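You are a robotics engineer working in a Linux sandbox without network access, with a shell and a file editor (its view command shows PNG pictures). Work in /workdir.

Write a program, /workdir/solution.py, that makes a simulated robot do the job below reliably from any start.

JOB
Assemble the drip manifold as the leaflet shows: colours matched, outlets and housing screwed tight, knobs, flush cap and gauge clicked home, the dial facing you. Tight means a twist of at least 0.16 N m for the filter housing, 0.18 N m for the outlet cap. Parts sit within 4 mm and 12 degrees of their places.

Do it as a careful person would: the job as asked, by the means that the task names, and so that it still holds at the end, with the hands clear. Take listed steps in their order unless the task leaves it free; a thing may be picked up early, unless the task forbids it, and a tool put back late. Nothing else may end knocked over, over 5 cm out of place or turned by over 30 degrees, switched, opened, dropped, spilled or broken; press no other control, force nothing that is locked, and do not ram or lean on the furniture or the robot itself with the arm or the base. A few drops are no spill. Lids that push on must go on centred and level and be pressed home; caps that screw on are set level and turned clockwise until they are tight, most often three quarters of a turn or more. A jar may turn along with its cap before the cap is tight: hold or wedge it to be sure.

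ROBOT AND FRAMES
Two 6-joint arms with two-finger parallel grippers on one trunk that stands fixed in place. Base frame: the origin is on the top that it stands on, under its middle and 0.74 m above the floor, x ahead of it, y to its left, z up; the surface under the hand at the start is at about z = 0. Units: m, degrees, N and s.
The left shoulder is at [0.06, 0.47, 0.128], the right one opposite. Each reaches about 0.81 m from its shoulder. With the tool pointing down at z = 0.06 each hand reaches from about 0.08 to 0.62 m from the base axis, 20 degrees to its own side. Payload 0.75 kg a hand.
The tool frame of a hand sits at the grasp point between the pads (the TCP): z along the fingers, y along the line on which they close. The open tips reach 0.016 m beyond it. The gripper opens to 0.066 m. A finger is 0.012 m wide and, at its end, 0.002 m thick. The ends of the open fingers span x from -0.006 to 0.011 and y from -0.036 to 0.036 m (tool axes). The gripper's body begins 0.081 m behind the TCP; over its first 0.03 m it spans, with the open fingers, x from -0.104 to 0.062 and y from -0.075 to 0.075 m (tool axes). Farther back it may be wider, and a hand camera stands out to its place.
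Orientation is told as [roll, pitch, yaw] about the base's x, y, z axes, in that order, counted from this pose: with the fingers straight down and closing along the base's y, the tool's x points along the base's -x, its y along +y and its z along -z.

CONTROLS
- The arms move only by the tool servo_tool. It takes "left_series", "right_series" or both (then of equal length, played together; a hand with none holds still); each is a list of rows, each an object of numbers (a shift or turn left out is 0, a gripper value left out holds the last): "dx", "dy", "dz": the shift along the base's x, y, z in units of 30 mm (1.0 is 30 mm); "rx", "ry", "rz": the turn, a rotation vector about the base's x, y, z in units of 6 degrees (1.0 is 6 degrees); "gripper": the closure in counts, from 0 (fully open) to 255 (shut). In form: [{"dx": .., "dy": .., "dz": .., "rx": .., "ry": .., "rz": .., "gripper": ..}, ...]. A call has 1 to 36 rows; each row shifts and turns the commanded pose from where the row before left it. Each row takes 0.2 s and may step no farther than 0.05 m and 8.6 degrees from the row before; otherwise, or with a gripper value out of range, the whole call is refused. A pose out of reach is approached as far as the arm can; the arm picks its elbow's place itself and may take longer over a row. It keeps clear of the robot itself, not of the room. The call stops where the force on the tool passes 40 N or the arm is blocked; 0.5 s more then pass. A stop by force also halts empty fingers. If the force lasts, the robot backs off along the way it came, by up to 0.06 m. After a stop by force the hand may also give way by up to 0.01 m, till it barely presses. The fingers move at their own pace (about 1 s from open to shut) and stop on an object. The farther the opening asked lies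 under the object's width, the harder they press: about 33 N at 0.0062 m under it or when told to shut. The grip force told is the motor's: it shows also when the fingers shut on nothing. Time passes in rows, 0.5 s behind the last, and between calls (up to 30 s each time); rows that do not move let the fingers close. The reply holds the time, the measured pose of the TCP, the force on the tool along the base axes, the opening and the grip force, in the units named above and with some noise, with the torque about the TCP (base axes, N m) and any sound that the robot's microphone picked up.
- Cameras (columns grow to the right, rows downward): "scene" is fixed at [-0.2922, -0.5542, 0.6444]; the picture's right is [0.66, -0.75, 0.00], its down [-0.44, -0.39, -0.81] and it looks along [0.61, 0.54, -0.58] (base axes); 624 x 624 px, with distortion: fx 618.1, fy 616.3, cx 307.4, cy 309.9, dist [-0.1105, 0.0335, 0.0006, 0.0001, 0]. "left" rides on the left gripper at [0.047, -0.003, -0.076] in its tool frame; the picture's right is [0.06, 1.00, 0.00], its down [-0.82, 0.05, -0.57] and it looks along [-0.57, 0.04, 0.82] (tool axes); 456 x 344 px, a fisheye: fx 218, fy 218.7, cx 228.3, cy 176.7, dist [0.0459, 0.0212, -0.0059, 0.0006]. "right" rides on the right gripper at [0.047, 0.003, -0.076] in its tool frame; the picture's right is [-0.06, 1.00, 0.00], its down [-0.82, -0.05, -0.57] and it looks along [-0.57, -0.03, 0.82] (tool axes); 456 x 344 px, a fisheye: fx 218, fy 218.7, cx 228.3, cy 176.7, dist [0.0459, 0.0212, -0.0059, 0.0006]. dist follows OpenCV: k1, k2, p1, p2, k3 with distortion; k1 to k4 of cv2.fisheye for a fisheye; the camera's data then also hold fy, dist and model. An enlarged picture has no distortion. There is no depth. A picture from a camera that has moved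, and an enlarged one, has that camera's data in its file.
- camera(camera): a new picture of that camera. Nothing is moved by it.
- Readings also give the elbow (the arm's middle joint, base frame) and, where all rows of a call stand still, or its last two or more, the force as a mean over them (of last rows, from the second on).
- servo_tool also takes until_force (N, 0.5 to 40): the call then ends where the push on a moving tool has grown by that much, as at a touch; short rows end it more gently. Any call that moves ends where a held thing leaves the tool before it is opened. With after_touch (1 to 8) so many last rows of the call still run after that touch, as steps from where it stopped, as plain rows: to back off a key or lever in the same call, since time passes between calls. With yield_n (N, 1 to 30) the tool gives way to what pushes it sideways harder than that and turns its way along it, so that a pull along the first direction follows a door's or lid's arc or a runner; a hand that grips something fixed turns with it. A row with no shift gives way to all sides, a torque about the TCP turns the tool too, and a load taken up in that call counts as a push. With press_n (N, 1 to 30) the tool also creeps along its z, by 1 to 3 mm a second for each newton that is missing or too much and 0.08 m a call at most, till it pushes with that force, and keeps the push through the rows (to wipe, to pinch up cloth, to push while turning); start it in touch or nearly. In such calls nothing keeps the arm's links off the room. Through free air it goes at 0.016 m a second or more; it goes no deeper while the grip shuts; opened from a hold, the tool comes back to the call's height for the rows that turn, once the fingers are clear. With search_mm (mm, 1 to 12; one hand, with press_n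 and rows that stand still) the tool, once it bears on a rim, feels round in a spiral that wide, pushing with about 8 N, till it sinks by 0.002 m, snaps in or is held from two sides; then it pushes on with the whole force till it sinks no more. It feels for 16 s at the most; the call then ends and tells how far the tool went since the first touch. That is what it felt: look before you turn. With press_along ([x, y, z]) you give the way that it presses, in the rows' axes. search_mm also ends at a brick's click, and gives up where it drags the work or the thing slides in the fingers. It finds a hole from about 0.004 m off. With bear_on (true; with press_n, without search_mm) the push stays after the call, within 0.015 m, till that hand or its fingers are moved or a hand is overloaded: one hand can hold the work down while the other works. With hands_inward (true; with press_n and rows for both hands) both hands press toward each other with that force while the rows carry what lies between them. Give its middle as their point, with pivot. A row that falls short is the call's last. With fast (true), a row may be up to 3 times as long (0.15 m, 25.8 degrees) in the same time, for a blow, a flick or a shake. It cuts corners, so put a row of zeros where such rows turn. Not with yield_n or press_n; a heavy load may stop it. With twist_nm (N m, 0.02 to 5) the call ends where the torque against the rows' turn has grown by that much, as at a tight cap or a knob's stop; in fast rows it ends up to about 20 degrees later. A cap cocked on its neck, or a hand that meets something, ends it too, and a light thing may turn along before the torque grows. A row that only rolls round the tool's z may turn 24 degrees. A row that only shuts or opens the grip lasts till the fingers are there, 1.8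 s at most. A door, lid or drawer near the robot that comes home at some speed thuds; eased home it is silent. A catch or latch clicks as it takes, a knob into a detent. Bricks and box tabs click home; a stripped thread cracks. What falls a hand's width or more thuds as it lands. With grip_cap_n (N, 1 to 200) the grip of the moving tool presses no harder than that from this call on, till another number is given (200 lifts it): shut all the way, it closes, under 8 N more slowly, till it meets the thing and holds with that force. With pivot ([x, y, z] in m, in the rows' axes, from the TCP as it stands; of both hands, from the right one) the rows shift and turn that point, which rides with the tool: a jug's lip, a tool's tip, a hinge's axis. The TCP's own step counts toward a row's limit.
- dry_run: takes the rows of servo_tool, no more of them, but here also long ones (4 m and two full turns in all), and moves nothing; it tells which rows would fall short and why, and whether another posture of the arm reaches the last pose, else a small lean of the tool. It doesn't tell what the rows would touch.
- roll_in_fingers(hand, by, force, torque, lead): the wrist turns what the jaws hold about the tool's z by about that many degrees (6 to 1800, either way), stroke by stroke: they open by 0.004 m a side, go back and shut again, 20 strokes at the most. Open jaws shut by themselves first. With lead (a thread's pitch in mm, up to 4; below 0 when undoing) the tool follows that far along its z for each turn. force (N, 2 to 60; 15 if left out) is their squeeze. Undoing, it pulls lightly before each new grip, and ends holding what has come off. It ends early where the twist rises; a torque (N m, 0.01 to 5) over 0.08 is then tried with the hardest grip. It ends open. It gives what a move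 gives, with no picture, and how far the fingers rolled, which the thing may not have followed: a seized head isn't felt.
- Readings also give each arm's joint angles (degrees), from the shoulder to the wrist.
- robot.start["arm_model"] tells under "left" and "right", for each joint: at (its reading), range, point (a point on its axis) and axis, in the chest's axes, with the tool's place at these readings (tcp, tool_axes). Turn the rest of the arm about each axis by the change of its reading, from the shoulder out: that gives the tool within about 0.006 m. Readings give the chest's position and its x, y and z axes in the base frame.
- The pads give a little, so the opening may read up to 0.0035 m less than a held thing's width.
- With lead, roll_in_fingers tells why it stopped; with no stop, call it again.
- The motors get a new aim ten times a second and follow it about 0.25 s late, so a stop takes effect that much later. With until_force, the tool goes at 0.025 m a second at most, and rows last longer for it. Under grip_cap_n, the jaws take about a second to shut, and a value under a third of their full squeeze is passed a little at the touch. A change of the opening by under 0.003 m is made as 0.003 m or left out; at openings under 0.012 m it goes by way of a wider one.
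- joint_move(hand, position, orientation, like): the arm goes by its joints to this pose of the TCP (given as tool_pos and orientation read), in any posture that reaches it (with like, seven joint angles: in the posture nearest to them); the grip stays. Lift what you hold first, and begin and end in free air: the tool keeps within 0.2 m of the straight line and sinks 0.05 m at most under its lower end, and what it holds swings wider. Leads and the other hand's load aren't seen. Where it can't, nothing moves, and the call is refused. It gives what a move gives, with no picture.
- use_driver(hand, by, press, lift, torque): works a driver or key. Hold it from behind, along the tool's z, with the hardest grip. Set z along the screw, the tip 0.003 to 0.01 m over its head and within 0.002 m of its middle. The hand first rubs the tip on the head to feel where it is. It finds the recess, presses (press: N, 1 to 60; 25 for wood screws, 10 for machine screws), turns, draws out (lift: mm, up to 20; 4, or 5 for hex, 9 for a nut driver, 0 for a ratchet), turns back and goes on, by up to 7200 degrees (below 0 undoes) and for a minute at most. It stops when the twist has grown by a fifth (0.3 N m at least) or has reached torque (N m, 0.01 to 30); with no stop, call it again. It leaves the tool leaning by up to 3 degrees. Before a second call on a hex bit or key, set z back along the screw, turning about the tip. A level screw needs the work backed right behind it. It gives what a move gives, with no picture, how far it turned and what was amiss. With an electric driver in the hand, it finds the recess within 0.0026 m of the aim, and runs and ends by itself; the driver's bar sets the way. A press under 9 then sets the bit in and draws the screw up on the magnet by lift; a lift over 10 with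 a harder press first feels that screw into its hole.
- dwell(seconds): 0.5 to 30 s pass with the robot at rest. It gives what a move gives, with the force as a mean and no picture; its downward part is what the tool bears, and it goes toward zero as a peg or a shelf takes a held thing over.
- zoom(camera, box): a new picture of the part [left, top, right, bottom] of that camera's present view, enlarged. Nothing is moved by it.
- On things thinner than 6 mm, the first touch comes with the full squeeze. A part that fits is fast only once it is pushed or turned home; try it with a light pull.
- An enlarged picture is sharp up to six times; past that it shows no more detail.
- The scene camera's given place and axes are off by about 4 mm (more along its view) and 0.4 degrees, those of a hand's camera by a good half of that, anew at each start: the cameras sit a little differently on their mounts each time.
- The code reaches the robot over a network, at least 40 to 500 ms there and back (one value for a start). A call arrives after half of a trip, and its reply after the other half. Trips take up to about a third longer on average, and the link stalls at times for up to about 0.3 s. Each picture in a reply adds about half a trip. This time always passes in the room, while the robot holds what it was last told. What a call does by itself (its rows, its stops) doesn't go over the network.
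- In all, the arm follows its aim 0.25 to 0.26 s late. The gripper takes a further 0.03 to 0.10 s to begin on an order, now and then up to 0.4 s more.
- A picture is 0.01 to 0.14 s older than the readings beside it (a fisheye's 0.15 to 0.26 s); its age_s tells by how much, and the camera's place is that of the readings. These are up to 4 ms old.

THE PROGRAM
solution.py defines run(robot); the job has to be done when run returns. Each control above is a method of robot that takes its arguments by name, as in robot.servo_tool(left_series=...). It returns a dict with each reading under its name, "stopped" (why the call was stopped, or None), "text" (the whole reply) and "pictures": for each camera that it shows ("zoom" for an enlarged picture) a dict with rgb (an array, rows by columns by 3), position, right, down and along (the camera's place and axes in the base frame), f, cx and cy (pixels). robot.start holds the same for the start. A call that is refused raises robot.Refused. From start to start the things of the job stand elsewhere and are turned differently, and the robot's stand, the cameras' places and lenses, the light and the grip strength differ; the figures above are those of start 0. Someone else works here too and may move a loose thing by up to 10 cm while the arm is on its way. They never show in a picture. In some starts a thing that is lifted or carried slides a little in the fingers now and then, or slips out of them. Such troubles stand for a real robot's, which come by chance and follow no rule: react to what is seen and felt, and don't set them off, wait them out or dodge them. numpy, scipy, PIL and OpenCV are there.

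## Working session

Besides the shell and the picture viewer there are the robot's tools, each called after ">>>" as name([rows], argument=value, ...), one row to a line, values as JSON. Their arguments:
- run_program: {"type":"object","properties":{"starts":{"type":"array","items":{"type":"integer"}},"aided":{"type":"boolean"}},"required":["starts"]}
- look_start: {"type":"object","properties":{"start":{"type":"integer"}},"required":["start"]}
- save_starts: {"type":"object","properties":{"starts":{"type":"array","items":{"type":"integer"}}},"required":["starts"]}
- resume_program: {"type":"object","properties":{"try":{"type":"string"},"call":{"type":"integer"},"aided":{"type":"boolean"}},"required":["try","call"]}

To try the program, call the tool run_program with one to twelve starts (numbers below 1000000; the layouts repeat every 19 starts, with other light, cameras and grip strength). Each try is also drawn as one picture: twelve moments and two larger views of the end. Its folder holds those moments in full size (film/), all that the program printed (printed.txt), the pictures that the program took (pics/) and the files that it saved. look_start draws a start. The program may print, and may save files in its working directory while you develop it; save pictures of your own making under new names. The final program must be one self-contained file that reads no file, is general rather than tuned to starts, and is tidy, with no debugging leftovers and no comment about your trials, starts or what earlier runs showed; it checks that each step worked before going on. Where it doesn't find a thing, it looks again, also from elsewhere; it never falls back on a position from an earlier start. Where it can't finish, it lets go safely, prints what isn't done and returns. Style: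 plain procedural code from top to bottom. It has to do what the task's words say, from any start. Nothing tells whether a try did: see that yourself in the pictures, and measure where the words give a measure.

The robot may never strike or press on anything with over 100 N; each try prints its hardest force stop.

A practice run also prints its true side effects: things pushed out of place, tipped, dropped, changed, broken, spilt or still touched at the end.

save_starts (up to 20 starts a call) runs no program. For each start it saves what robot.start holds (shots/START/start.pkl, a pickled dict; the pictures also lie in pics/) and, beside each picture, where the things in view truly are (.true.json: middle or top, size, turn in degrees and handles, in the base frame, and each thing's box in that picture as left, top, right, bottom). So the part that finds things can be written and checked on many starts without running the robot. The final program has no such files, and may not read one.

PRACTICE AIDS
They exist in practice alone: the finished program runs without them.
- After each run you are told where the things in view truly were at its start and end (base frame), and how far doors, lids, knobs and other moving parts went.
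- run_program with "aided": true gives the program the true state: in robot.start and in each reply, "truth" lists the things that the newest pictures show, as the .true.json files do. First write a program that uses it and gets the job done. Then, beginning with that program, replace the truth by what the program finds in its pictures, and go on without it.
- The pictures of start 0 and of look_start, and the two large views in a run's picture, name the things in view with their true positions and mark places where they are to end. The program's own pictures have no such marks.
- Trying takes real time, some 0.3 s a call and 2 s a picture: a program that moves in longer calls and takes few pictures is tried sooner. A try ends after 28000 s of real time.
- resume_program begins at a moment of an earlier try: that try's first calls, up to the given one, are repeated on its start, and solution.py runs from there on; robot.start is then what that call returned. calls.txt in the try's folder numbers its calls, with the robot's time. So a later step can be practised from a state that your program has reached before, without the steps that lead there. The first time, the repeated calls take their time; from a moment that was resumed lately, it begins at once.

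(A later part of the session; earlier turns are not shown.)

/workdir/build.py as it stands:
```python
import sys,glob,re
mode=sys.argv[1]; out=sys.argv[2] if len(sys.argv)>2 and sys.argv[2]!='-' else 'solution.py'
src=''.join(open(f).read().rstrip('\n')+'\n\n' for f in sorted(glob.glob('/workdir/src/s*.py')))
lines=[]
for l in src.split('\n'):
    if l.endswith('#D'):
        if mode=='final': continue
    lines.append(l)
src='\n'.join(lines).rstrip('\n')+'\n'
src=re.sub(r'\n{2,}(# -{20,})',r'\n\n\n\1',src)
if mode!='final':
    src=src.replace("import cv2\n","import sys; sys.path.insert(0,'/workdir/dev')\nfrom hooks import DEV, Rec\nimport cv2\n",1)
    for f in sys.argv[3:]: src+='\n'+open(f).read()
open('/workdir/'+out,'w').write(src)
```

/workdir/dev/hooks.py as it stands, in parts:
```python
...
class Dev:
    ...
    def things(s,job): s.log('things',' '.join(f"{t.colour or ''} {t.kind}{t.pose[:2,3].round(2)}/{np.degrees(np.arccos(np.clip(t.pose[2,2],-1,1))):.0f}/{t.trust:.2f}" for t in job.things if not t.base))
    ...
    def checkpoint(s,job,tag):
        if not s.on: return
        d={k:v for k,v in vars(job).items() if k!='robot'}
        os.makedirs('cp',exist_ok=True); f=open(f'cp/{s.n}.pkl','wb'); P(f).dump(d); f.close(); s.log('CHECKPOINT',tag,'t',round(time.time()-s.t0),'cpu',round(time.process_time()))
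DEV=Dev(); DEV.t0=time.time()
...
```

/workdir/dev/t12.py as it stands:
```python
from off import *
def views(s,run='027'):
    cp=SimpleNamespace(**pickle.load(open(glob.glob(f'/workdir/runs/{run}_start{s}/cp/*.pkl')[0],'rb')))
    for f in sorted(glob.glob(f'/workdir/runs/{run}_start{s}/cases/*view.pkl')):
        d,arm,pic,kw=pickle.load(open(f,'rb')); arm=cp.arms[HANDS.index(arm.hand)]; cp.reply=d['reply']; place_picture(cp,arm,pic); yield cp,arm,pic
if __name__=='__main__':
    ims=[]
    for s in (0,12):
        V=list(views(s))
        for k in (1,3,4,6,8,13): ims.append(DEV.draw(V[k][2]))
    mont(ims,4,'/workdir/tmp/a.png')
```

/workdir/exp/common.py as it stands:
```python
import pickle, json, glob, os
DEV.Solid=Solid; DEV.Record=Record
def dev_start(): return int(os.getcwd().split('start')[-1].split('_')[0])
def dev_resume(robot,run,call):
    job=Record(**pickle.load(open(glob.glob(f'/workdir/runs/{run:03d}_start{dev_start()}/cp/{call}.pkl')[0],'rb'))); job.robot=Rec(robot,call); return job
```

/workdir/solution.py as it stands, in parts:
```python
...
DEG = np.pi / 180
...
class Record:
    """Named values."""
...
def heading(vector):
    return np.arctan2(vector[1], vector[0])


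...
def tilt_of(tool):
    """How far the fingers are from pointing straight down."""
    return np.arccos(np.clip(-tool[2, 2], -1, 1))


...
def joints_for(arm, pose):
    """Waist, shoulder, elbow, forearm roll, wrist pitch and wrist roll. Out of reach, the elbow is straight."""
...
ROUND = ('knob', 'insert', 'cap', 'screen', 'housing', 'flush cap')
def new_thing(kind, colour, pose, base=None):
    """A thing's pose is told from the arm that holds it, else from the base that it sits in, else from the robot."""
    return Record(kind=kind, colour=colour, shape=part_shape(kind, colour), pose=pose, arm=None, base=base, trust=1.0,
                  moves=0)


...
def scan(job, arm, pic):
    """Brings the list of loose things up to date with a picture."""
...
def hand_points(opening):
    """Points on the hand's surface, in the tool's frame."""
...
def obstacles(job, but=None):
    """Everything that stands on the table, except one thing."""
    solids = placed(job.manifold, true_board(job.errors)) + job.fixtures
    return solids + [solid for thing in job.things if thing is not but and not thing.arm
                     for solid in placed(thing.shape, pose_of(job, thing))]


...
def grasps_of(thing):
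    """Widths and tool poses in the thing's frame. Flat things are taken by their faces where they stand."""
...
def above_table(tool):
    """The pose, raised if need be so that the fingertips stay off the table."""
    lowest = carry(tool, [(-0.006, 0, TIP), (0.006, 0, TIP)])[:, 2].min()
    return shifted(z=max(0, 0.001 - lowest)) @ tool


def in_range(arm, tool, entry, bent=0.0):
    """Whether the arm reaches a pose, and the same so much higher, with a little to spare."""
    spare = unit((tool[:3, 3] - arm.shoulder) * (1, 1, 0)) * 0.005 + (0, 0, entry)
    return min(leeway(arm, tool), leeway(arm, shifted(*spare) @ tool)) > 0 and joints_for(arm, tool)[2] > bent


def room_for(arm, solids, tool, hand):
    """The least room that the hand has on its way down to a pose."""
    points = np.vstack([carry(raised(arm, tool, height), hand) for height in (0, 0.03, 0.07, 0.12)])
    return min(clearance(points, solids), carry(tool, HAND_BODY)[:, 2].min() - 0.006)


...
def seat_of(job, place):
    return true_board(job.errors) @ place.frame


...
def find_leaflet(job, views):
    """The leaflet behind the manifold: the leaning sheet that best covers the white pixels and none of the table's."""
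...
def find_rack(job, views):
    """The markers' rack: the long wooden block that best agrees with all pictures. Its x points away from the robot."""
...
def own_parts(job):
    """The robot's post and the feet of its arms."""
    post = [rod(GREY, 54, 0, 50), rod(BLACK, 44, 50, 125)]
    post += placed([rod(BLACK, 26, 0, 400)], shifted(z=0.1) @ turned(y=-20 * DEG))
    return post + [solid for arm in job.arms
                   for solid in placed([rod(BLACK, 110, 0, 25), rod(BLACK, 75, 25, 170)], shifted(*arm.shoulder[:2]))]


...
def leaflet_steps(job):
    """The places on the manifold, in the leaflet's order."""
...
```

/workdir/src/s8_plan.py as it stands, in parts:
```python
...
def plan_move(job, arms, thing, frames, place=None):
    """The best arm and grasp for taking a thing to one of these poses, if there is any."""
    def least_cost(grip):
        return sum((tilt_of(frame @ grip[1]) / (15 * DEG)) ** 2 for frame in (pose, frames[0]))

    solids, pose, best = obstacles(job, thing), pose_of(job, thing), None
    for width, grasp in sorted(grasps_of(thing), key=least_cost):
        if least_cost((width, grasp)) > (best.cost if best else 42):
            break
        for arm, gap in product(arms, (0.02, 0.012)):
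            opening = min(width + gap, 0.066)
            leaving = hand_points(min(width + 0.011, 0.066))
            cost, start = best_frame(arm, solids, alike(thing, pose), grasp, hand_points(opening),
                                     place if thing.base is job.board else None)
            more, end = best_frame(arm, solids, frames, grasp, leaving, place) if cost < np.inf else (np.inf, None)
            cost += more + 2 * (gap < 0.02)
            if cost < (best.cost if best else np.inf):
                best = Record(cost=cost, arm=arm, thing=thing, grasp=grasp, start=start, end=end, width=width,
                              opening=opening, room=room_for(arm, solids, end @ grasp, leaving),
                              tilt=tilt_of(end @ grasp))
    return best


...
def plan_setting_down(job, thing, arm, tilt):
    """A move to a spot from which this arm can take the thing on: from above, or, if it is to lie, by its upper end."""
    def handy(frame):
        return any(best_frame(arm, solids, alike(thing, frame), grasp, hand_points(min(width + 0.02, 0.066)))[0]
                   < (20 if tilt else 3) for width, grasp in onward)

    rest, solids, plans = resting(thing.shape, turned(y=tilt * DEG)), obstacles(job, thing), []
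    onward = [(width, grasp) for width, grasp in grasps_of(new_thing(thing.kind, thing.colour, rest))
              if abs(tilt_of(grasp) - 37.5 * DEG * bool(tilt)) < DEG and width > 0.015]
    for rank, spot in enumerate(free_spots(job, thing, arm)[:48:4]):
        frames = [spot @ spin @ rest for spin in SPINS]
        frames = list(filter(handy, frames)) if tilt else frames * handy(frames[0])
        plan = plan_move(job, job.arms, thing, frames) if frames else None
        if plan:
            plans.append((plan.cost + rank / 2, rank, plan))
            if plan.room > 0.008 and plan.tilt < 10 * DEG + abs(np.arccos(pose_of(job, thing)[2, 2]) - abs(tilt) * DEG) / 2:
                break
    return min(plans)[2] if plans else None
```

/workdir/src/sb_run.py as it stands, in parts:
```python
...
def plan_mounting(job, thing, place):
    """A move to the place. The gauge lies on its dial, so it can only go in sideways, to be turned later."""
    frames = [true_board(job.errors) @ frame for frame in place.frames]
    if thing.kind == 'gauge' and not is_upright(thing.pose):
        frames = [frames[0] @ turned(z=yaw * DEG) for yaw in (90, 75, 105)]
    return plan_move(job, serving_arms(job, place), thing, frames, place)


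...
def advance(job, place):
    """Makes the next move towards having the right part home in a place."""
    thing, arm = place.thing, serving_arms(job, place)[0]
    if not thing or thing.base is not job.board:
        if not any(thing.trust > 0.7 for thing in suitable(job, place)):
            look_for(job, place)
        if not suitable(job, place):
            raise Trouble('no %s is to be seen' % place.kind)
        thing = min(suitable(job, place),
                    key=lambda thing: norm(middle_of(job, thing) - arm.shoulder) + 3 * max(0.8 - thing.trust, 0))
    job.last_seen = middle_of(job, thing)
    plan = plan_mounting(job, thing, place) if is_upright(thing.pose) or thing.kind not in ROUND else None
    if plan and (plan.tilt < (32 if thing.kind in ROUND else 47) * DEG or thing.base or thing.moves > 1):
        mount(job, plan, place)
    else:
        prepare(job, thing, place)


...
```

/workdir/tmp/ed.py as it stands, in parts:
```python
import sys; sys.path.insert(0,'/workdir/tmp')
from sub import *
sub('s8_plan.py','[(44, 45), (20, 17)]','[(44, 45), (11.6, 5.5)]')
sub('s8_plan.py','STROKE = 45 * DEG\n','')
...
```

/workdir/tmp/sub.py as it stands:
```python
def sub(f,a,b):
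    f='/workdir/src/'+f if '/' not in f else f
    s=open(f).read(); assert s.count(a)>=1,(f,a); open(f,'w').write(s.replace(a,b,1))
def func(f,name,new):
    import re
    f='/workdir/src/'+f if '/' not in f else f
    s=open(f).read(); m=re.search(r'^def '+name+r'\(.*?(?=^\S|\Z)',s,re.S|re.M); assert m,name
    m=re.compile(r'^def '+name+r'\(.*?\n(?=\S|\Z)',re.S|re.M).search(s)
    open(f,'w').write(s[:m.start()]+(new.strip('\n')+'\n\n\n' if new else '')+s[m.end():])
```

View /workdir/start0/pics/000_scene.png

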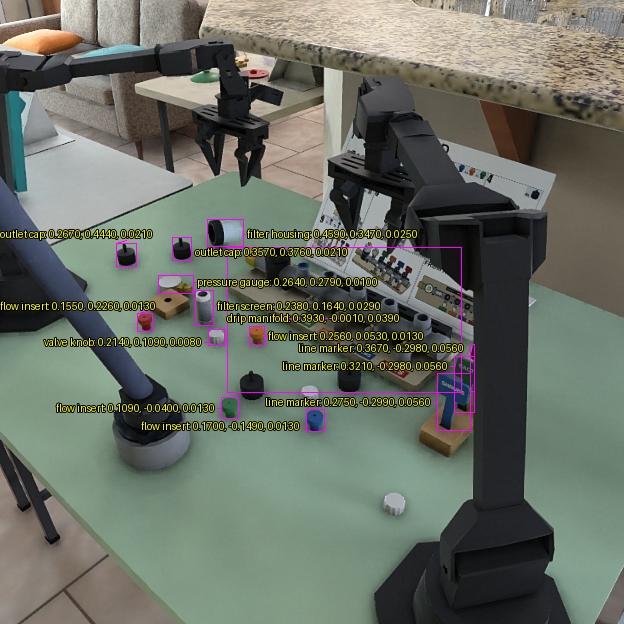

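```bash
cd /workdir; python build.py dev solution.py exp/common.py; cd dev; cat > t20.py <<'E'
from t14 import *
import solution
for s in map(int,sys.argv[1:]):
    V=list(views(s)); job=V[0][0]; job.board=Record(); job.things=[]
    job.fixtures=own_parts(job)+find_leaflet(job,[(a,p) for _,a,p in V]); rack=find_rack(job,[(a,p) for _,a,p in V]); job.things=[rack]
    for _,arm,pic in V: scan(job,arm,pic)
    job.things=[t for t in job.things if t.kind in ('gauge','stand','rack')]
    g=[t for t in job.things if t.kind=='gauge'][0]; arm=job.arms[0]
    P=leaflet_steps(job)
    for p in P[:15]: job.things.append(new_thing(p.kind,p.colour,p.frame,job.board))
    so=obstacles(job,g)
    print('==',s,'gauge',g.pose[:3,3],'axis heading',heading(g.pose[:,2])/DEG,'r',norm((g.pose[:3,3]-arm.shoulder)[:2]),'dir',heading(g.pose[:3,3]-arm.shoulder)/DEG,'stand',[t.pose[:2,3] for t in job.things if t.kind=='stand'],'port',seat_of(job,P[15])[:2,3])
    for a in job.arms:
      for w,gr in grasps_of(g):
        tool=above_table(g.pose@gr)
        if tilt_of(tool)<55*DEG and in_range(a,tool,.02) : print('  ',a.hand[0],round(w*1e3),'tilt',round(tilt_of(tool)/DEG),'upright tilt',round(tilt_of(gr)/DEG),(joints_for(a,tool)/DEG).round(),round(room_for(a,so,tool,hand_points(min(w+.012,.066)))*1e3,1))
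E
python t20.py 0 2 4 7 8 12 2>&1 | cut -c1-200 | awk '/==/||/ 44 /||/ 12 /' | head -120
```

```text
== 0 gauge [0.27 0.25 0.01] axis heading 107.5 r 0.30684613302715114 dir -46.84128692335451 stand [array([0.21, 0.25])] port [0.4  0.08]
   l 44 tilt 52 upright tilt 142 [-54.  43.  92.  15.  96.  13.] -18.0
   l 44 tilt 45 upright tilt 135 [-53.  38.  96.  13.  89.  14.] -7.5
   l 44 tilt 38 upright tilt 128 [-52.  33. 100.  12.  83.  15.] -5.7
   l 44 tilt 30 upright tilt 120 [-51.  28. 105.  11.  76.  16.] -3.9
   l 44 tilt 23 upright tilt 113 [-49.  23. 110.   9.  69.  18.] -4.0
   l 44 tilt 15 upright tilt 105 [-48.  18. 114.   7.  61.  21.] -3.9
   l 44 tilt 7 upright tilt 97 [-45.  14. 119.   4.  54.  24.] -3.7
   l 44 tilt 0 upright tilt 90 [-43.   9. 124.  -0.  46.  30.] -3.4
   l 44 tilt 8 upright tilt 82 [-39.   6. 129.  -6.  39.  38.] -2.9
   l 44 tilt 15 upright tilt 75 [-36.   3. 134. -17.  32.  50.] -2.4
   l 44 tilt 23 upright tilt 67 [-31.   1. 138. -33.  28.  69.] -2.1
   l 44 tilt 30 upright tilt 60 [-26.   0. 143. -56.  26.  95.] -2.2
   l 44 tilt 38 upright tilt 52 [-20.   2. 146. -78.  30. 122.] -2.1
   l 44 tilt 45 upright tilt 45 [-14.   5. 150. -93.  37. 143.] -1.9
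   l 44 tilt 52 upright tilt 38 [  -8.   12.  152. -102.   47.  160.] -1.6
   l 44 tilt 52 upright tilt 38 [  -8.   12.  152. -102.   47.  -20.] -18.0
   l 44 tilt 45 upright tilt 45 [-14.   5. 150. -93.  37. -37.] -1.9
   l 44 tilt 38 upright tilt 52 [-20.   2. 146. -78.  30. -58.] -2.1
   l 44 tilt 30 upright tilt 60 [-26.   0. 143. -56.  26. -85.] -2.2
   l 44 tilt 23 upright tilt 68 [ -31.    1.  138.  -33.   28. -111.] -2.1
   l 44 tilt 15 upright tilt 75 [ -36.    3.  134.  -17.   32. -130.] -2.4
   l 44 tilt 8 upright tilt 82 [ -39.    6.  129.   -6.   39. -142.] -2.9
   l 44 tilt 0 upright tilt 90 [ -43.    9.  124.    0.   46. -150.] -3.4
   l 44 tilt 8 upright tilt 98 [ -45.   14.  119.    4.   54. -156.] -3.7
   l 44 tilt 15 upright tilt 105 [ -48.   18.  114.    7.   61. -159.] -3.9
   l 44 tilt 23 upright tilt 112 [ -49.   23.  110.    9.   69. -162.] -4.0
   l 44 tilt 30 upright tilt 120 [ -51.   28.  105.   11.   76. -164.] -3.9
   l 44 tilt 38 upright tilt 128 [ -52.   33.  100.   12.   83. -165.] -5.7
   l 44 tilt 45 upright tilt 135 [ -53.   38.   96.   13.   89. -166.] -7.5
   l 44 tilt 52 upright tilt 142 [ -54.   43.   92.   15.   96. -167.] -8.6
   l 12 tilt 52 upright tilt 142 [-56.  48.  81.  14. 101.  13.] -18.0
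   l 12 tilt 45 upright tilt 135 [-55.  43.  86.  12.  94.  13.] -6.7
   l 12 tilt 38 upright tilt 128 [-54.  38.  91.  11.  87.  14.] 7.2
   l 12 tilt 30 upright tilt 120 [-53.  33.  96.  10.  80.  15.] 7.2
   l 12 tilt 23 upright tilt 113 [-52.  28. 101.   8.  72.  17.] 7.0
   l 12 tilt 15 upright tilt 105 [-50.  24. 106.   6.  64.  19.] 6.5
   l 12 tilt 7 upright tilt 97 [-49.  19. 112.   4.  56.  22.] 5.4
   l 12 tilt 0 upright tilt 90 [-46.  15. 117.   0.  48.  26.] 4.3
   l 12 tilt 8 upright tilt 82 [-44.  11. 122.  -6.  40.  33.] 3.3
   l 12 tilt 15 upright tilt 75 [-41.   8. 127. -15.  32.  43.] 2.7
   l 12 tilt 15 upright tilt 75 [ -41.    8.  127.  -15.   32. -137.] 2.7
   l 12 tilt 8 upright tilt 82 [ -44.   11.  122.   -6.   40. -147.] 3.3
   l 12 tilt 0 upright tilt 90 [ -46.   15.  117.    0.   48. -154.] 4.3
   l 12 tilt 8 upright tilt 98 [ -49.   19.  112.    4.   56. -158.] 5.4
   l 12 tilt 15 upright tilt 105 [ -50.   24.  106.    6.   64. -161.] 6.5
   l 12 tilt 23 upright tilt 112 [ -52.   28.  101.    8.   72. -163.] 7.0
   l 12 tilt 30 upright tilt 120 [ -53.   33.   96.   10.   80. -165.] 7.2
   l 12 tilt 38 upright tilt 128 [ -54.   38.   91.   11.   87. -166.] 7.5
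   l 12 tilt 45 upright tilt 135 [ -55.   43.   86.   12.   94. -167.] 7.8
   l 12 tilt 52 upright tilt 142 [ -56.   48.   81.   14.  101. -167.] 4.3
== 2 gauge [0.19 0.08 0.01] axis heading 49.999999999999964 r 0.41074373820306354 dir -71.21737448420527 stand [array([0.27, 0.19]), array([ 0.56, -0.38])] port [0.44 0.07]
   l 44 tilt 52 upright tilt 142 [-84.  52.  73.  35.  95.  36.] -18.0
   l 44 tilt 45 upright tilt 135 [-82.  48.  77.  32.  89.  37.] 0.7
   l 44 tilt 38 upright tilt 128 [-80.  44.  80.  28.  83.  39.] 12.0
   l 44 tilt 30 upright tilt 120 [-78.  40.  84.  24.  77.  42.] 12.0
   l 44 tilt 23 upright tilt 113 [-75.  36.  87.  19.  71.  46.] 12.0
   l 44 tilt 15 upright tilt 105 [-72.  33.  91.  14.  65.  51.] 12.0
   l 44 tilt 7 upright tilt 97 [-69.  30.  94.   8.  59.  57.] 12.0
   l 44 tilt 0 upright tilt 90 [-66.  28.  97.  -0.  55.  64.] 12.0
   l 44 tilt 8 upright tilt 82 [-62.  27. 100.  -9.  51.  74.] 12.0
   l 44 tilt 15 upright tilt 75 [-58.  26. 102. -19.  48.  85.] 12.0
   l 44 tilt 23 upright tilt 67 [-54.  26. 105. -30.  48.  96.] 12.0
   l 44 tilt 30 upright tilt 60 [-50.  27. 106. -41.  49. 108.] 12.0
   l 44 tilt 38 upright tilt 52 [-46.  29. 108. -50.  52. 119.] 12.0
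   l 44 tilt 45 upright tilt 45 [-43.  31. 109. -59.  56. 129.] 5.6
   l 44 tilt 52 upright tilt 38 [-40.  34. 109. -65.  61. 137.] -7.7
   l 44 tilt 52 upright tilt 38 [-40.  34. 109. -65.  61. -43.] -18.0
   l 44 tilt 45 upright tilt 45 [-43.  31. 109. -59.  56. -51.] 0.7
   l 44 tilt 38 upright tilt 52 [-46.  29. 108. -50.  52. -61.] 12.0
   l 44 tilt 30 upright tilt 60 [-50.  27. 106. -41.  49. -72.] 12.0
   l 44 tilt 23 upright tilt 68 [-54.  26. 105. -30.  48. -84.] 12.0
   l 44 tilt 15 upright tilt 75 [-58.  26. 102. -19.  48. -95.] 12.0
   l 44 tilt 8 upright tilt 82 [ -62.   27.  100.   -9.   51. -106.] 12.0
   l 44 tilt 0 upright tilt 90 [ -66.   28.   97.    0.   55. -116.] 12.0
   l 44 tilt 8 upright tilt 98 [ -69.   30.   94.    8.   59. -123.] 12.0
   l 44 tilt 15 upright tilt 105 [ -72.   33.   91.   14.   65. -129.] 12.0
   l 44 tilt 23 upright tilt 112 [ -75.   36.   87.   19.   71. -134.] 12.0
   l 44 tilt 30 upright tilt 120 [ -78.   40.   84.   24.   77. -138.] 12.0
   l 44 tilt 38 upright tilt 128 [ -80.   44.   80.   28.   83. -141.] 12.0
   l 44 tilt 45 upright tilt 135 [ -82.   48.   77.   32.   89. -143.] 12.0
   l 44 tilt 52 upright tilt 142 [ -84.   52.   73.   35.   95. -144.] 4.3
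   l 12 tilt 52 upright tilt 142 [-87.  57.  64.  33. 101.  37.] -18.0
   l 12 tilt 45 upright tilt 135 [-86.  53.  68.  30.  94.  37.] 0.7
   l 12 tilt 38 upright tilt 128 [-84.  48.  72.  26.  88.  38.] 12.0
   l 12 tilt 30 upright tilt 120 [-82.  44.  77.  22.  81.  41.] 12.0
   l 12 tilt 23 upright tilt 113 [-79.  40.  81.  18.  74.  43.] 12.0
   l 12 tilt 15 upright tilt 105 [-77.  37.  85.  13.  68.  47.] 12.0
   l 12 tilt 7 upright tilt 97 [-74.  34.  89.   7.  62.  53.] 12.0
   l 12 tilt 0 upright tilt 90 [-71.  31.  93.  -0.  56.  59.] 12.0
   l 12 tilt 8 upright tilt 82 [-67.  29.  96.  -9.  52.  68.] 12.0
   l 12 tilt 15 upright tilt 75 [-63.  28.  99. -19.  48.  78.] 12.0
   l 12 tilt 15 upright tilt 75 [ -63.   28.   99.  -19.   48. -102.] 12.0
   l 12 tilt 8 upright tilt 82 [ -67.   29.   96.   -9.   52. -112.] 12.0
   l 12 tilt 0 upright tilt 90 [ -71.   31.   93.    0.   56. -121.] 12.0
   l 12 tilt 8 upright tilt 98 [ -74.   34.   89.    7.   62. -127.] 12.0
   l 12 tilt 15 upright tilt 105 [ -77.   37.   85.   13.   68. -133.] 12.0
   l 12 tilt 23 upright tilt 112 [ -79.   40.   81.   18.   74. -137.] 12.0
   l 12 tilt 30 upright tilt 120 [ -82.   44.   77.   22.   81. -139.] 12.0
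   l 12 tilt 38 upright tilt 128 [ -84.   48.   72.   26.   88. -142.] 12.0
   l 12 tilt 45 upright tilt 135 [ -86.   53.   68.   30.   94. -143.] 12.0
   l 12 tilt 52 upright tilt 142 [ -87.   57.   64.   33.  101. -143.] 4.3
   r 44 tilt 52 upright tilt 142 [ 83.  48.  81. -84.  26. -75.] -18.0
   r 44 tilt 45 upright tilt 135 [  82.   48.   76.  -57.   27. -101.] 0.7
   r 44 tilt 38 upright tilt 128 [  81.   49.   70.  -36.   32. -123.] 12.0
   r 44 tilt 30 upright tilt 120 [  80.   51.   63.  -22.   41. -137.] 12.0
   r 44 tilt 23 upright tilt 113 [  78.   55.   54.  -13.   52. -145.] 12.0
   r 44 tilt 15 upright tilt 105 [  77.   60.   43.   -7.   64. -151.] 12.0
   r 44 tilt 15 upright tilt 105 [77. 60. 43. -7. 64. 29.] 12.0
   r 44 tilt 23 upright tilt 112 [ 78.  55.  54. -13.  52.  35.] 12.0
   r 44 tilt 30 upright tilt 120 [ 80.  51.  63. -22.  41.  43.] 12.0
   r 44 tilt 38 upright tilt 128 [ 81.  49.  70. -36.  32.  57.] 12.0
   r 44 tilt 45 upright tilt 135 [ 82.  48.  76. -57.  27.  79.] 12.0
   r 44 tilt 52 upright tilt 142 [ 83.  48.  81. -84.  26. 105.] 4.3
   r 12 tilt 52 upright tilt 142 [ 86.  44.  90. -91.  28. -65.] -18.0
   r 12 tilt 45 upright tilt 135 [ 85.  43.  86. -66.  26. -90.] 0.7
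   r 12 tilt 38 upright tilt 128 [  83.   44.   81.  -42.   30. -114.] 12.0
   r 12 tilt 30 upright tilt 120 [  82.   45.   74.  -26.   37. -130.] 12.0
   r 12 tilt 23 upright tilt 113 [  80.   48.   67.  -15.   47. -141.] 12.0
   r 12 tilt 15 upright tilt 105 [  79.   52.   58.   -9.   57. -147.] 12.0
```

```bash
cd /workdir; python - <<'E'
import sys; sys.path.insert(0,'/workdir/tmp')
from sub import *
sub('s8_plan.py','37.5 * DEG * bool(tilt)','45 * DEG * bool(tilt)')
sub('sb_run.py','for yaw in (90, 75, 105)]','for yaw in (90, 75, 105, -90, -75, -105)]')
E
python build.py dev solution.py exp/common.py; cd dev; (python t16.py 0 2 4 7 1 3 > /tmp/a.txt 2>&1 & python t16.py 8 12 5 10 6 9 > /tmp/b.txt 2>&1; wait); cat /tmp/a.txt /tmp/b.txt | sed 's/|kno.*|scr/ ... |scr/' | cut -c1-400
```

```text
0 18  ... |scr l/0/0/0 |hou l*/36/60/24 l/0/0/0 (290) |flu l/0/0/10 |gau l*/7/7/8 l/45/45/23 (yaw 90 room 9) l/0/0/3 (yaw 0 room 12) |mar r/30/30/10 |mar r/15/15/4 |mar r/0/0/1 |mar r/0/0/2
2 18  ... |scr l/8/8/1 |hou l*/36/60/31 l/0/0/0 (300) |flu l/0/0/10 |gau r*/0/0/0 r*/0/0/0 l/38/52/24 (yaw 90 room 7) l/8/8/4 (yaw -0 room 12) |mar r/38/38/15 |mar r/22/22/7 |mar r/8/8/2 |mar r/0/0/2
there is no way to take the gauge; trying again
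there is no way to take the gauge; trying again
there is no way to take the gauge; trying again
there is no way to take the gauge; trying again
there is no way to take the gauge; trying again
there is no way to take the gauge; trying again
there is no way to take the gauge; trying again
there is no way to take the gauge; trying again
4 15  ... |scr l/0/0/0 |hou l*/44/52/23 l/0/0/1 (300) |flu l/0/0/10 |gau l*/0/0/0 r/45/45/20 (yaw -105 room 11) FAIL |mar r/45/45/20 |mar r/23/23/7 |mar r/8/8/2 |mar r/0/0/2
7 15  ... |scr l/0/0/0 |hou l*/36/60/24 l/0/0/0 (300) |flu l/0/0/10 |gau l*/0/0/0 l*/0/0/0 l/30/60/27 (yaw 90 room 7) l/8/8/4 (yaw -0 room 12) |mar r/38/38/15 |mar r/22/22/7 |mar r/8/8/2 |mar r/0/0/2
1 14  ... |scr l/0/0/0 |hou l*/44/52/24 l/0/0/1 (290) |flu l/0/0/10 |gau l/45/45/22 (yaw 90 room 9) l/15/15/5 (yaw 0 room 12) |mar r/23/23/7 |mar r/8/8/2 |mar r/0/0/1 |mar r/0/0/2
3 15  ... |scr l/0/0/0 |hou l*/36/60/35 l/0/0/1 (300) |flu l/0/0/10 |gau r*/0/0/0 l/45/45/22 (yaw 90 room 9) l/0/0/3 (yaw -0 room 12) |mar r/38/38/15 |mar r/22/22/7 |mar r/8/8/2 |mar r/0/0/2
8 19  ... |scr l/0/0/0 |hou l*/36/60/24 l/0/0/0 (290) |flu l/0/0/10 |gau l*/0/0/0 r/45/45/21 (yaw -105 room 11) l/8/7/4 (yaw 0 room 12) |mar r/38/38/15 |mar r/23/23/7 |mar r/0/0/1 |mar r/0/0/2
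12 20  ... |scr l/8/8/1 |hou l*/36/60/25 l/15/15/5 (130) |flu l/8/8/12 |gau l*/0/0/0 r/45/45/21 (yaw -75 room 11) r/23/23/6 (yaw -0 room 12) |mar r/22/22/7 |mar r/8/8/2 |mar r/0/0/2 |mar r/0/0/2
5 12  ... |scr l/0/0/0 |hou l*/44/52/24 l/0/0/1 (290) |flu l/0/0/10 |gau l/45/45/24 (yaw 90 room 9) l/0/0/3 (yaw 0 room 12) |mar r/52/52/28 |mar r/38/38/15 |mar r/23/23/6 |mar r/8/8/2
there is no way to take the gauge; trying again
there is no way to take the gauge; trying again
there is no way to take the gauge; trying again
there is no way to take the gauge; trying again
there is no way to take the gauge; trying again
there is no way to take the gauge; trying again
there is no way to take the gauge; trying again
there is no way to take the gauge; trying again
there is no way to take the gauge; trying again
10 15  ... |scr l/0/0/0 |hou l*/44/52/23 l/0/0/0 (300) |flu l/0/0/10 |gau r/45/45/21 (yaw -105 room 11) FAIL |mar r/38/38/15 |mar r/22/22/7 |mar r/7/7/2 |mar r/0/0/2
Traceback (most recent call last):
  File "/workdir/dev/t16.py", line 4, in <module>
    V=list(views(s)); job=V[0][0]; job.board=Record(); job.things=[]
  File "/workdir/dev/t12.py", line 3, in views
    cp=SimpleNamespace(**pickle.load(open(glob.glob(f'/workdir/runs/{run}_start{s}/cp/*.pkl')[0],'rb')))
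                                          ~~~~~~~~~~~~~~~~~~~~~~~~~~~~~~~~~~~~~~~~~~~~~~~~~~~^^^
IndexError: list index out of range
```

```bash
cd /workdir; python - <<'E'
import sys; sys.path.insert(0,'/workdir/tmp')
from sub import *
sub('sb_run.py','for yaw in (90, 75, 105, -90, -75, -105)]','for yaw in (90, 75, 105)]')
sub('sb_run.py',"    if plan and (plan.tilt < (32 if thing.kind in ROUND else 47) * DEG or thing.base or thing.moves > 1):",
"    if plan and (thing.base or thing.moves > 1 or (plan.tilt < 32 * DEG if thing.kind in ROUND else plan.cost < 30)):")
sub('s8_plan.py',"""            cost += more + 2 * (gap < 0.02)
""","""            cost += more + 2 * (gap < 0.02)
            if cost < np.inf and thing.base is job.board:
                rolls = [joints_for(arm, frame @ grasp)[5] for frame in (start, end)]
                cost += np.inf if np.ptp(rolls) > np.pi else 0
""")
E
python build.py dev solution.py exp/common.py; cd dev; (python t16.py 0 2 4 7 1  > /tmp/a.txt 2>&1 & python t16.py 8 12 5 10 3 > /tmp/b.txt 2>&1; wait); cat /tmp/a.txt /tmp/b.txt | sed 's/|kno.*|scr/ ... |scr/' | cut -c1-400
```

```text
0 17  ... |scr l/0/0/0 |hou l*/36/60/24 l/0/0/0 (290) |flu l/0/0/10 |gau l*/7/7/8 l/45/45/23 (yaw 90 room 9) l/0/0/3 (yaw 0 room 12) |mar r/30/30/10 |mar r/15/15/4 |mar r/0/0/1 |mar r/0/0/2
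2 18  ... |scr l/8/8/1 |hou l*/36/60/31 l/0/0/0 (300) |flu l/0/0/10 |gau l/38/52/24 (yaw 90 room 7) l/8/8/4 (yaw -0 room 12) |mar r/38/38/15 |mar r/22/22/7 |mar r/8/8/2 |mar r/0/0/2
4 13  ... |scr l/0/0/0 |hou l*/44/52/23 l/0/0/1 (300) |flu l/0/0/10 |gau l*/0/0/0 l/45/45/22 (yaw 90 room 9) l/8/8/4 (yaw 0 room 12) |mar r/45/45/20 |mar r/23/23/7 |mar r/8/8/2 |mar r/0/0/2
7 14  ... |scr l/0/0/0 |hou l*/36/60/24 l/0/0/0 (300) |flu l/0/0/10 |gau l/30/60/26 (yaw 90 room 7) l/8/8/4 (yaw -0 room 12) |mar r/38/38/15 |mar r/22/22/7 |mar r/8/8/2 |mar r/0/0/2
1 15  ... |scr l/0/0/0 |hou l*/44/52/24 l/0/0/1 (290) |flu l/0/0/10 |gau l/45/45/22 (yaw 90 room 9) l/15/15/5 (yaw 0 room 12) |mar r/23/23/7 |mar r/8/8/2 |mar r/0/0/1 |mar r/0/0/2
8 18  ... |scr l/0/0/0 |hou l*/36/60/24 l/0/0/0 (290) |flu l/0/0/10 |gau l*/0/0/0 l/45/45/22 (yaw 90 room 9) l/0/0/3 (yaw 0 room 12) |mar r/38/38/15 |mar r/23/23/7 |mar r/0/0/1 |mar r/0/0/2
12 20  ... |scr l/8/8/1 |hou l*/36/60/25 l/15/15/5 (130) |flu l/8/8/12 |gau l/38/52/30 (yaw 90 room 3) l/30/30/10 (yaw -0 room 11) |mar r/22/22/7 |mar r/8/8/2 |mar r/0/0/2 |mar r/0/0/2
5 12  ... |scr l/0/0/0 |hou l*/44/52/24 l/0/0/1 (290) |flu l/0/0/10 |gau l/45/45/24 (yaw 90 room 9) l/0/0/3 (yaw 0 room 12) |mar r/52/52/28 |mar r/38/38/15 |mar r/23/23/6 |mar r/8/8/2
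10 13  ... |scr l/0/0/0 |hou l*/44/52/23 l/0/0/0 (300) |flu l/0/0/10 |gau l/45/45/22 (yaw 90 room 9) l/8/8/4 (yaw 0 room 12) |mar r/38/38/15 |mar r/22/22/7 |mar r/7/7/2 |mar r/0/0/2
3 17  ... |scr l/0/0/0 |hou l*/36/60/35 l/0/0/1 (300) |flu l/0/0/10 |gau l/45/45/21 (yaw 90 room 9) l/0/0/3 (yaw -0 room 12) |mar r/38/38/15 |mar r/22/22/7 |mar r/8/8/2 |mar r/0/0/2
```

>>> run_program(starts=[0,1,2,4])

```text
start 0: the program ran to its end; ended at 1773 s after 868 calls; force stops 6, the hardest at 42 N; side effects: none; picture: runs/032_start0/film.png
truly, at the start (base frame, m): drip manifold middle [0.393, -0.001, 0.039], turned -90.0 degrees; filter screen middle [0.238, 0.164, 0.029], turned 63.0 degrees; flow insert middle [0.109, -0.04, 0.013], turned -79.0 degrees; line marker middle [0.321, -0.298, 0.056], turned -89.0 degrees; flow insert middle [0.256, 0.053, 0.013], turned 61.0 degrees; line marker middle [0.413, -0.297, 0.056], turned -89.0 degrees; flow insert middle [0.17, -0.149, 0.013], turned 24.0 degrees; line marker middle [0.275, -0.299, 0.056], turned -89.0 degrees; flow insert middle [0.155, 0.226, 0.013], turned -161.0 degrees; line marker middle [0.367, -0.298, 0.056], turned -89.0 degrees; filter housing middle [0.459, 0.347, 0.025], turned -21.0 degrees; pressure gauge middle [0.264, 0.279, 0.01], turned -160.0 degrees; outlet cap middle [0.267, 0.444, 0.021], turned -105.0 degrees; valve knob middle [0.214, 0.109, 0.008], turned -3.0 degrees; outlet cap middle [0.357, 0.376, 0.021], turned -61.0 degrees; valve knob middle [0.3, -0.387, 0.008], turned 165.0 degrees
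truly, at the end (base frame, m): drip manifold middle [0.393, 0.004, 0.039], turned -91.0 degrees; filter screen middle [0.406, 0.149, 0.087], turned 122.0 degrees; line marker middle [0.234, 0.046, 0.002], turned 163.0 degrees; line marker middle [0.416, -0.297, 0.056], turned -89.0 degrees; line marker middle [0.278, -0.299, 0.056], turned -89.0 degrees; line marker middle [0.37, -0.298, 0.056], turned -89.0 degrees; filter housing middle [0.405, 0.149, 0.097], turned 35.0 degrees; flush cap middle [0.405, 0.149, 0.129], turned -88.0 degrees; pressure gauge middle [0.405, 0.085, 0.092], turned -92.0 degrees; outlet cap middle [0.404, 0.025, 0.089], turned -143.0 degrees; valve knob middle [0.359, 0.026, 0.054], turned 73.0 degrees; outlet cap middle [0.402, -0.167, 0.089], turned 148.0 degrees; valve knob middle [0.357, -0.102, 0.054], turned 120.0 degrees; outlet cap middle [0.402, -0.103, 0.089], turned -127.0 degrees; valve knob middle [0.358, -0.038, 0.054], turned 101.0 degrees; outlet cap middle [0.403, -0.039, 0.089], turned -125.0 degrees
the housing cannot be taken as planned; trying again
the fingers did not get hold of the gauge; trying again
the fingers did not get hold of the gauge; trying again
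the manifold is not where it was; trying again
the marker is not where it was; trying again
the fingers did not get hold of the marker; trying again
the fingers did not get hold of the marker; trying again
the fingers did not get hold of the marker; trying again
the fingers did not get hold of the marker; trying again
the fingers did not get hold of the marker; trying again
the fingers did not get hold of the marker; trying again
Not done: the marker, and what comes after it.

start 1: the program ran to its end; ended at 1342 s after 696 calls; force stops 1, the hardest at 40 N; side effects: none; picture: runs/032_start1/film.png
truly, at the start (base frame, m): drip manifold middle [0.409, -0.049, 0.039], turned -93.0 degrees; filter screen middle [0.19, 0.264, 0.029], turned 37.0 degrees; flow insert middle [0.41, 0.24, 0.013], turned -82.0 degrees; line marker middle [0.395, -0.376, 0.056], turned -104.0 degrees; flow insert middle [0.499, 0.397, 0.013], turned -147.0 degrees; line marker middle [0.485, -0.399, 0.056], turned -104.0 degrees; flow insert middle [0.171, 0.059, 0.013], turned 87.0 degrees; line marker middle [0.351, -0.365, 0.056], turned -104.0 degrees; flow insert middle [0.263, 0.103, 0.013], turned 46.0 degrees; line marker middle [0.44, -0.388, 0.056], turned -104.0 degrees; filter housing middle [0.318, 0.359, 0.025], turned -170.0 degrees; flush cap middle [0.564, 0.234, 0.008], turned 78.0 degrees; pressure gauge middle [0.537, 0.303, 0.01], turned -56.0 degrees; outlet cap middle [0.153, 0.16, 0.021], turned -104.0 degrees; valve knob middle [0.259, -0.151, 0.008], turned -165.0 degrees; outlet cap middle [0.28, 0.045, 0.021], turned 65.0 degrees
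truly, at the end (base frame, m): drip manifold middle [0.413, -0.051, 0.039], turned -98.0 degrees; filter screen middle [0.525, 0.042, 0.013], turned -173.0 degrees; line marker middle [0.395, -0.376, 0.056], turned -104.0 degrees; line marker middle [0.485, -0.399, 0.056], turned -104.0 degrees; line marker middle [0.351, -0.365, 0.056], turned -104.0 degrees; line marker middle [0.44, -0.388, 0.056], turned -104.0 degrees; filter housing middle [0.395, 0.236, 0.035], turned -56.0 degrees; flush cap middle [0.564, 0.234, 0.008], turned 78.0 degrees; pressure gauge middle [0.537, 0.303, 0.01], turned -56.0 degrees; outlet cap middle [0.399, -0.221, 0.089], turned 152.0 degrees; valve knob middle [0.373, -0.087, 0.054], turned 125.0 degrees; outlet cap middle [0.408, -0.157, 0.089], turned -125.0 degrees; valve knob middle [0.382, -0.024, 0.054], turned -102.0 degrees; outlet cap middle [0.417, -0.094, 0.089], turned -20.0 degrees; valve knob middle [0.354, -0.214, 0.054], turned 89.0 degrees; outlet cap middle [0.427, -0.031, 0.089], turned -93.0 degrees
the left hand met something: stopped in row 8 (left hand): the force on the tool passed its limit at 40 N (the readings are from after the stop); the commanded pose is now the measured one; trying again
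the housing is not where it was; trying again
the fingers did not get hold of the housing; trying again
the fingers did not get hold of the housing; trying again
the fingers did not get hold of the housing; trying again
the fingers did not get hold of the housing; trying again
the fingers did not get hold of the housing; trying again
the fingers did not get hold of the housing; trying again
the fingers did not get hold of the housing; trying again
Not done: the housing, and what comes after it.

start 2: the program crashed; ended at 1584 s after 720 calls; force stops 0; side effects: drip flush is still touched; picture: runs/032_start2/film.png
truly, at the start (base frame, m): drip manifold middle [0.434, -0.014, 0.039], turned -90.0 degrees; filter screen middle [0.308, -0.065, 0.029], turned -157.0 degrees; flow insert middle [0.287, -0.129, 0.013], turned -168.0 degrees; line marker middle [0.361, -0.35, 0.056], turned -96.0 degrees; flow insert middle [0.324, 0.037, 0.013], turned 118.0 degrees; line marker middle [0.452, -0.36, 0.056], turned -96.0 degrees; flow insert middle [0.128, -0.27, 0.013], turned 140.0 degrees; line marker middle [0.315, -0.345, 0.056], turned -96.0 degrees; flow insert middle [0.205, 0.251, 0.013], turned 134.0 degrees; line marker middle [0.407, -0.355, 0.056], turned -96.0 degrees; filter housing middle [0.509, 0.29, 0.025], turned 113.0 degrees; flush cap middle [0.105, 0.323, 0.008], turned -23.0 degrees; pressure gauge middle [0.217, 0.107, 0.01], turned 139.0 degrees; outlet cap middle [0.248, 0.358, 0.021], turned 163.0 degrees; valve knob middle [0.413, -0.479, 0.008], turned 91.0 degrees; outlet cap middle [0.124, 0.194, 0.021], turned -140.0 degrees
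truly, at the end (base frame, m): drip manifold middle [0.431, -0.012, 0.039], turned -91.0 degrees; filter screen middle [0.446, 0.133, 0.087], turned -99.0 degrees; line marker middle [0.361, -0.35, 0.056], turned -96.0 degrees; line marker middle [0.452, -0.36, 0.056], turned -96.0 degrees; line marker middle [0.315, -0.345, 0.056], turned -96.0 degrees; line marker middle [0.407, -0.355, 0.056], turned -96.0 degrees; filter housing middle [0.446, 0.133, 0.097], turned 73.0 degrees; flush cap middle [0.446, 0.133, 0.129], turned 49.0 degrees; pressure gauge middle [0.217, 0.107, 0.01], turned 139.0 degrees; outlet cap middle [0.443, 0.01, 0.089], turned 172.0 degrees; valve knob middle [0.394, -0.117, 0.054], turned 102.0 degrees; outlet cap middle [0.438, -0.182, 0.089], turned 117.0 degrees; valve knob middle [0.396, -0.053, 0.054], turned -105.0 degrees; outlet cap middle [0.441, -0.054, 0.089], turned 144.0 degrees; valve knob middle [0.393, -0.181, 0.054], turned -130.0 degrees; outlet cap middle [0.439, -0.118, 0.089], turned 98.0 degrees
Traceback (most recent call last):
  File "solution.py", line 1857, in run
    work(job)
    ~~~~^^^^^
  File "solution.py", line 1864, in work
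    if not fill(job, place):
           ~~~~^^^^^^^^^^^^
  File "solution.py", line 1843, in fill
    advance(job, place)
    ~~~~~~~^^^^^^^^^^^^
  File "solution.py", line 1818, in advance
    mount(job, plan, place)
    ~~~~~^^^^^^^^^^^^^^^^^^
  File "solution.py", line 1766, in mount
    finish(job, arm, place)
    ~~~~~~^^^^^^^^^^^^^^^^^
  File "solution.py", line 1540, in finish
    fast = press_on_top(job, arm, place)
  File "solution.py", line 1464, in press_on_top
    clicked = press(job, arm, (20, 26, 31))
  File "solution.py", line 1449, in press
    servo(job, arm, STILL * 12, press_n=force, press_along=DOWN)
    ~~~~~^^^^^^^^^^^^^^^^^^^^^^^^^^^^^^^^^^^^^^^^^^^^^^^^^^^^^^^
  File "solution.py", line 547, in servo
    note_reply(job, job.robot.servo_tool(**{arm.hand + '_series': rows[first:first + 36]}, **options))
                    ~~~~~~~~~~~~~~~~~~~~^^^^^^^^^^^^^^^^^^^^^^^^^^^^^^^^^^^^^^^^^^^^^^^^^^^^^^^^^^^^^
  File "/workdir/dev/hooks.py", line 50, in g
    try: r=fn(**kw)
           ~~^^^^^^
Refused: 31 is not a number from 1 to 30

start 4: the program ran to its end; ended at 2346 s after 1355 calls; force stops 0; side effects: none; picture: runs/032_start4/film.png
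truly, at the start (base frame, m): drip manifold middle [0.434, -0.014, 0.039], turned -90.0 degrees; filter screen middle [0.472, 0.343, 0.029], turned 84.0 degrees; flow insert middle [0.361, 0.244, 0.013], turned 173.0 degrees; line marker middle [0.369, -0.366, 0.056], turned -103.0 degrees; flow insert middle [0.238, -0.027, 0.013], turned -17.0 degrees; line marker middle [0.458, -0.386, 0.056], turned -103.0 degrees; flow insert middle [0.321, -0.23, 0.013], turned 59.0 degrees; line marker middle [0.324, -0.356, 0.056], turned -103.0 degrees; flow insert middle [0.074, 0.057, 0.013], turned -135.0 degrees; line marker middle [0.414, -0.376, 0.056], turned -103.0 degrees; filter housing middle [0.359, 0.35, 0.025], turned -20.0 degrees; flush cap middle [0.499, 0.249, 0.008], turned -115.0 degrees; pressure gauge middle [0.192, 0.283, 0.01], turned 55.0 degrees; outlet cap middle [0.298, 0.07, 0.021], turned -132.0 degrees; valve knob middle [0.286, -0.001, 0.008], turned 25.0 degrees; outlet cap middle [0.234, 0.034, 0.021], turned -86.0 degrees
truly, at the end (base frame, m): drip manifold middle [0.429, -0.014, 0.039], turned -93.0 degrees; filter screen middle [0.446, 0.132, 0.087], turned 98.0 degrees; line marker middle [0.482, 0.006, 0.068], turned 87.0 degrees; line marker middle [0.479, -0.058, 0.068], turned -93.0 degrees; line marker middle [0.344, -0.359, 0.056], turned -102.0 degrees; line marker middle [0.434, -0.379, 0.056], turned -102.0 degrees; filter housing middle [0.447, 0.132, 0.097], turned -127.0 degrees; flush cap middle [0.447, 0.132, 0.129], turned -117.0 degrees; pressure gauge middle [0.443, 0.068, 0.092], turned -94.0 degrees; outlet cap middle [0.441, 0.008, 0.089], turned -94.0 degrees; valve knob middle [0.396, 0.01, 0.054], turned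 40.0 degrees; outlet cap middle [0.431, -0.184, 0.089], turned 175.0 degrees; valve knob middle [0.393, -0.054, 0.054], turned 143.0 degrees; outlet cap middle [0.434, -0.12, 0.089], turned -115.0 degrees; valve knob middle [0.39, -0.118, 0.054], turned -165.0 degrees; outlet cap middle [0.438, -0.056, 0.089], turned -101.0 degrees
the housing left the fingers; trying again
the manifold is not where it was; trying again
the marker is not where it was; trying again
the marker cannot be taken as planned; trying again
the fingers did not get hold of the marker; trying again
no marker is to be seen; trying again
no marker is to be seen; trying again
no marker is to be seen; trying again
no marker is to be seen; trying again
no marker is to be seen; trying again
no marker is to be seen; trying again
no marker is to be seen; trying again
no marker is to be seen; trying again
Not done: the marker, and what comes after it.
```

```bash
cd /workdir; for d in runs/032_*; do echo == $d; tail -5 $d/printed.txt | cut -c1-200; grep -E 'CHECKPOINT STEP|TROUBLE' $d/dev.txt | cut -c1-100 | tr '\n' ';' | sed 's/CHECKPOINT //g'; echo; done
```

```text
== runs/032_start0
the fingers did not get hold of the marker; trying again
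the fingers did not get hold of the marker; trying again
the fingers did not get hold of the marker; trying again
the fingers did not get hold of the marker; trying again
Not done: the marker, and what comes after it.
#41 STEP 0 knob t 114 cpu 12;#64 STEP 1 knob t 183 cpu 15;#92 STEP 2 knob t 268 cpu 18;#115 STEP 3 knob t 324 cpu 20;#137 STEP 4 insert t 390 cpu 22;#159 STEP 5 insert t 451 cpu 24;#186 STEP 6 insert t 542 cpu 26;#211 STEP 7 insert t 633 cpu 27;#255 STEP 8 cap t 770 cpu 31;#332 STEP 9 cap t 1055 cpu 33;#393 STEP 10 cap t 1317 cpu 35;#456 STEP 11 cap t 1552 cpu 37;#537 STEP 12 screen t 1846 cpu 40;#560 STEP 13 housing t 1904 cpu 41;#580 TROUBLE the housing cannot be taken as planned;#638 STEP 14 flush cap t 2184 cpu 46;#662 STEP 15 gauge t 2252 cpu 47;#668 TROUBLE the fingers did not get hold of the gauge;#678 TROUBLE the fingers did not get hold of the gauge;#729 STEP 16 marker t 2420 cpu 54;#740 TROUBLE the manifold is not where it was;#754 TROUBLE the marker is not where it was;#799 TROUBLE the fingers did not get hold of the marker;#812 TROUBLE the fingers did not get hold of the marker;#825 TROUBLE the fingers did not get hold of the marker;#838 TROUBLE the fingers did not get hold of the marker;#851 TROUBLE the fingers did not get hold of the marker;#864 TROUBLE the fingers did not get hold of the marker;
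== runs/032_start1
the fingers did not get hold of the housing; trying again
the fingers did not get hold of the housing; trying again
the fingers did not get hold of the housing; trying again
the fingers did not get hold of the housing; trying again
Not done: the housing, and what comes after it.
#41 STEP 0 knob t 107 cpu 11;#65 STEP 1 knob t 178 cpu 13;#87 STEP 2 knob t 231 cpu 15;#110 STEP 3 knob t 298 cpu 18;#130 STEP 4 insert t 343 cpu 21;#172 STEP 5 insert t 436 cpu 23;#214 STEP 6 insert t 543 cpu 26;#237 STEP 7 insert t 621 cpu 28;#261 STEP 8 cap t 686 cpu 29;#351 STEP 9 cap t 1013 cpu 32;#412 STEP 10 cap t 1262 cpu 34;#468 STEP 11 cap t 1482 cpu 37;#532 STEP 12 screen t 1752 cpu 39;#555 STEP 13 housing t 1803 cpu 40;#629 TROUBLE the left hand met something: stopped in row 8 (left hand): the force on the tool passed;#633 TROUBLE the housing is not where it was;#639 TROUBLE the fingers did not get hold of the housing;#652 TROUBLE the fingers did not get hold of the housing;#660 TROUBLE the fingers did not get hold of the housing;#668 TROUBLE the fingers did not get hold of the housing;#676 TROUBLE the fingers did not get hold of the housing;#684 TROUBLE the fingers did not get hold of the housing;#692 TROUBLE the fingers did not get hold of the housing;
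== runs/032_start2
           ~~~~~~~~~~~~^^
Refused: 31 is not a number from 1 to 30
#41 STEP 0 knob t 112 cpu 12;#62 STEP 1 knob t 177 cpu 13;#86 STEP 2 knob t 243 cpu 16;#108 STEP 3 knob t 307 cpu 18;#132 STEP 4 insert t 385 cpu 22;#157 STEP 5 insert t 450 cpu 23;#183 STEP 6 insert t 519 cpu 24;#244 STEP 7 insert t 789 cpu 27;#284 STEP 8 cap t 917 cpu 30;#376 STEP 9 cap t 1232 cpu 32;#469 STEP 10 cap t 1575 cpu 34;#527 STEP 11 cap t 1824 cpu 38;#592 STEP 12 screen t 2130 cpu 40;#614 STEP 13 housing t 2184 cpu 41;#687 STEP 14 flush cap t 2497 cpu 45;
== runs/032_start4
no marker is to be seen; trying again
no marker is to be seen; trying again
no marker is to be seen; trying again
no marker is to be seen; trying again
Not done: the marker, and what comes after it.
#41 STEP 0 knob t 99 cpu 10;#65 STEP 1 knob t 176 cpu 12;#90 STEP 2 knob t 243 cpu 15;#113 STEP 3 knob t 304 cpu 17;#137 STEP 4 insert t 357 cpu 19;#162 STEP 5 insert t 416 cpu 20;#184 STEP 6 insert t 469 cpu 21;#209 STEP 7 insert t 545 cpu 23;#230 STEP 8 cap t 589 cpu 25;#331 STEP 9 cap t 924 cpu 27;#420 STEP 10 cap t 1253 cpu 30;#476 STEP 11 cap t 1455 cpu 32;#536 STEP 12 screen t 1686 cpu 34;#558 STEP 13 housing t 1734 cpu 35;#567 TROUBLE the housing left the fingers;#643 STEP 14 flush cap t 2036 cpu 38;#665 STEP 15 gauge t 2091 cpu 40;#714 STEP 16 marker t 2213 cpu 43;#725 TROUBLE the manifold is not where it was;#739 TROUBLE the marker is not where it was;#866 STEP 17 marker t 2565 cpu 53;#891 STEP 18 marker t 2623 cpu 54;#894 TROUBLE the marker cannot be taken as planned;#952 TROUBLE the fingers did not get hold of the marker;#1003 TROUBLE no marker is to be seen;#1053 TROUBLE no marker is to be seen;#1103 TROUBLE no marker is to be seen;#1153 TROUBLE no marker is to be seen;#1203 TROUBLE no marker is to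 be seen;#1253 TROUBLE no marker is to be seen;#1303 TROUBLE no marker is to be seen;#1353 TROUBLE no marker is to be seen;
```

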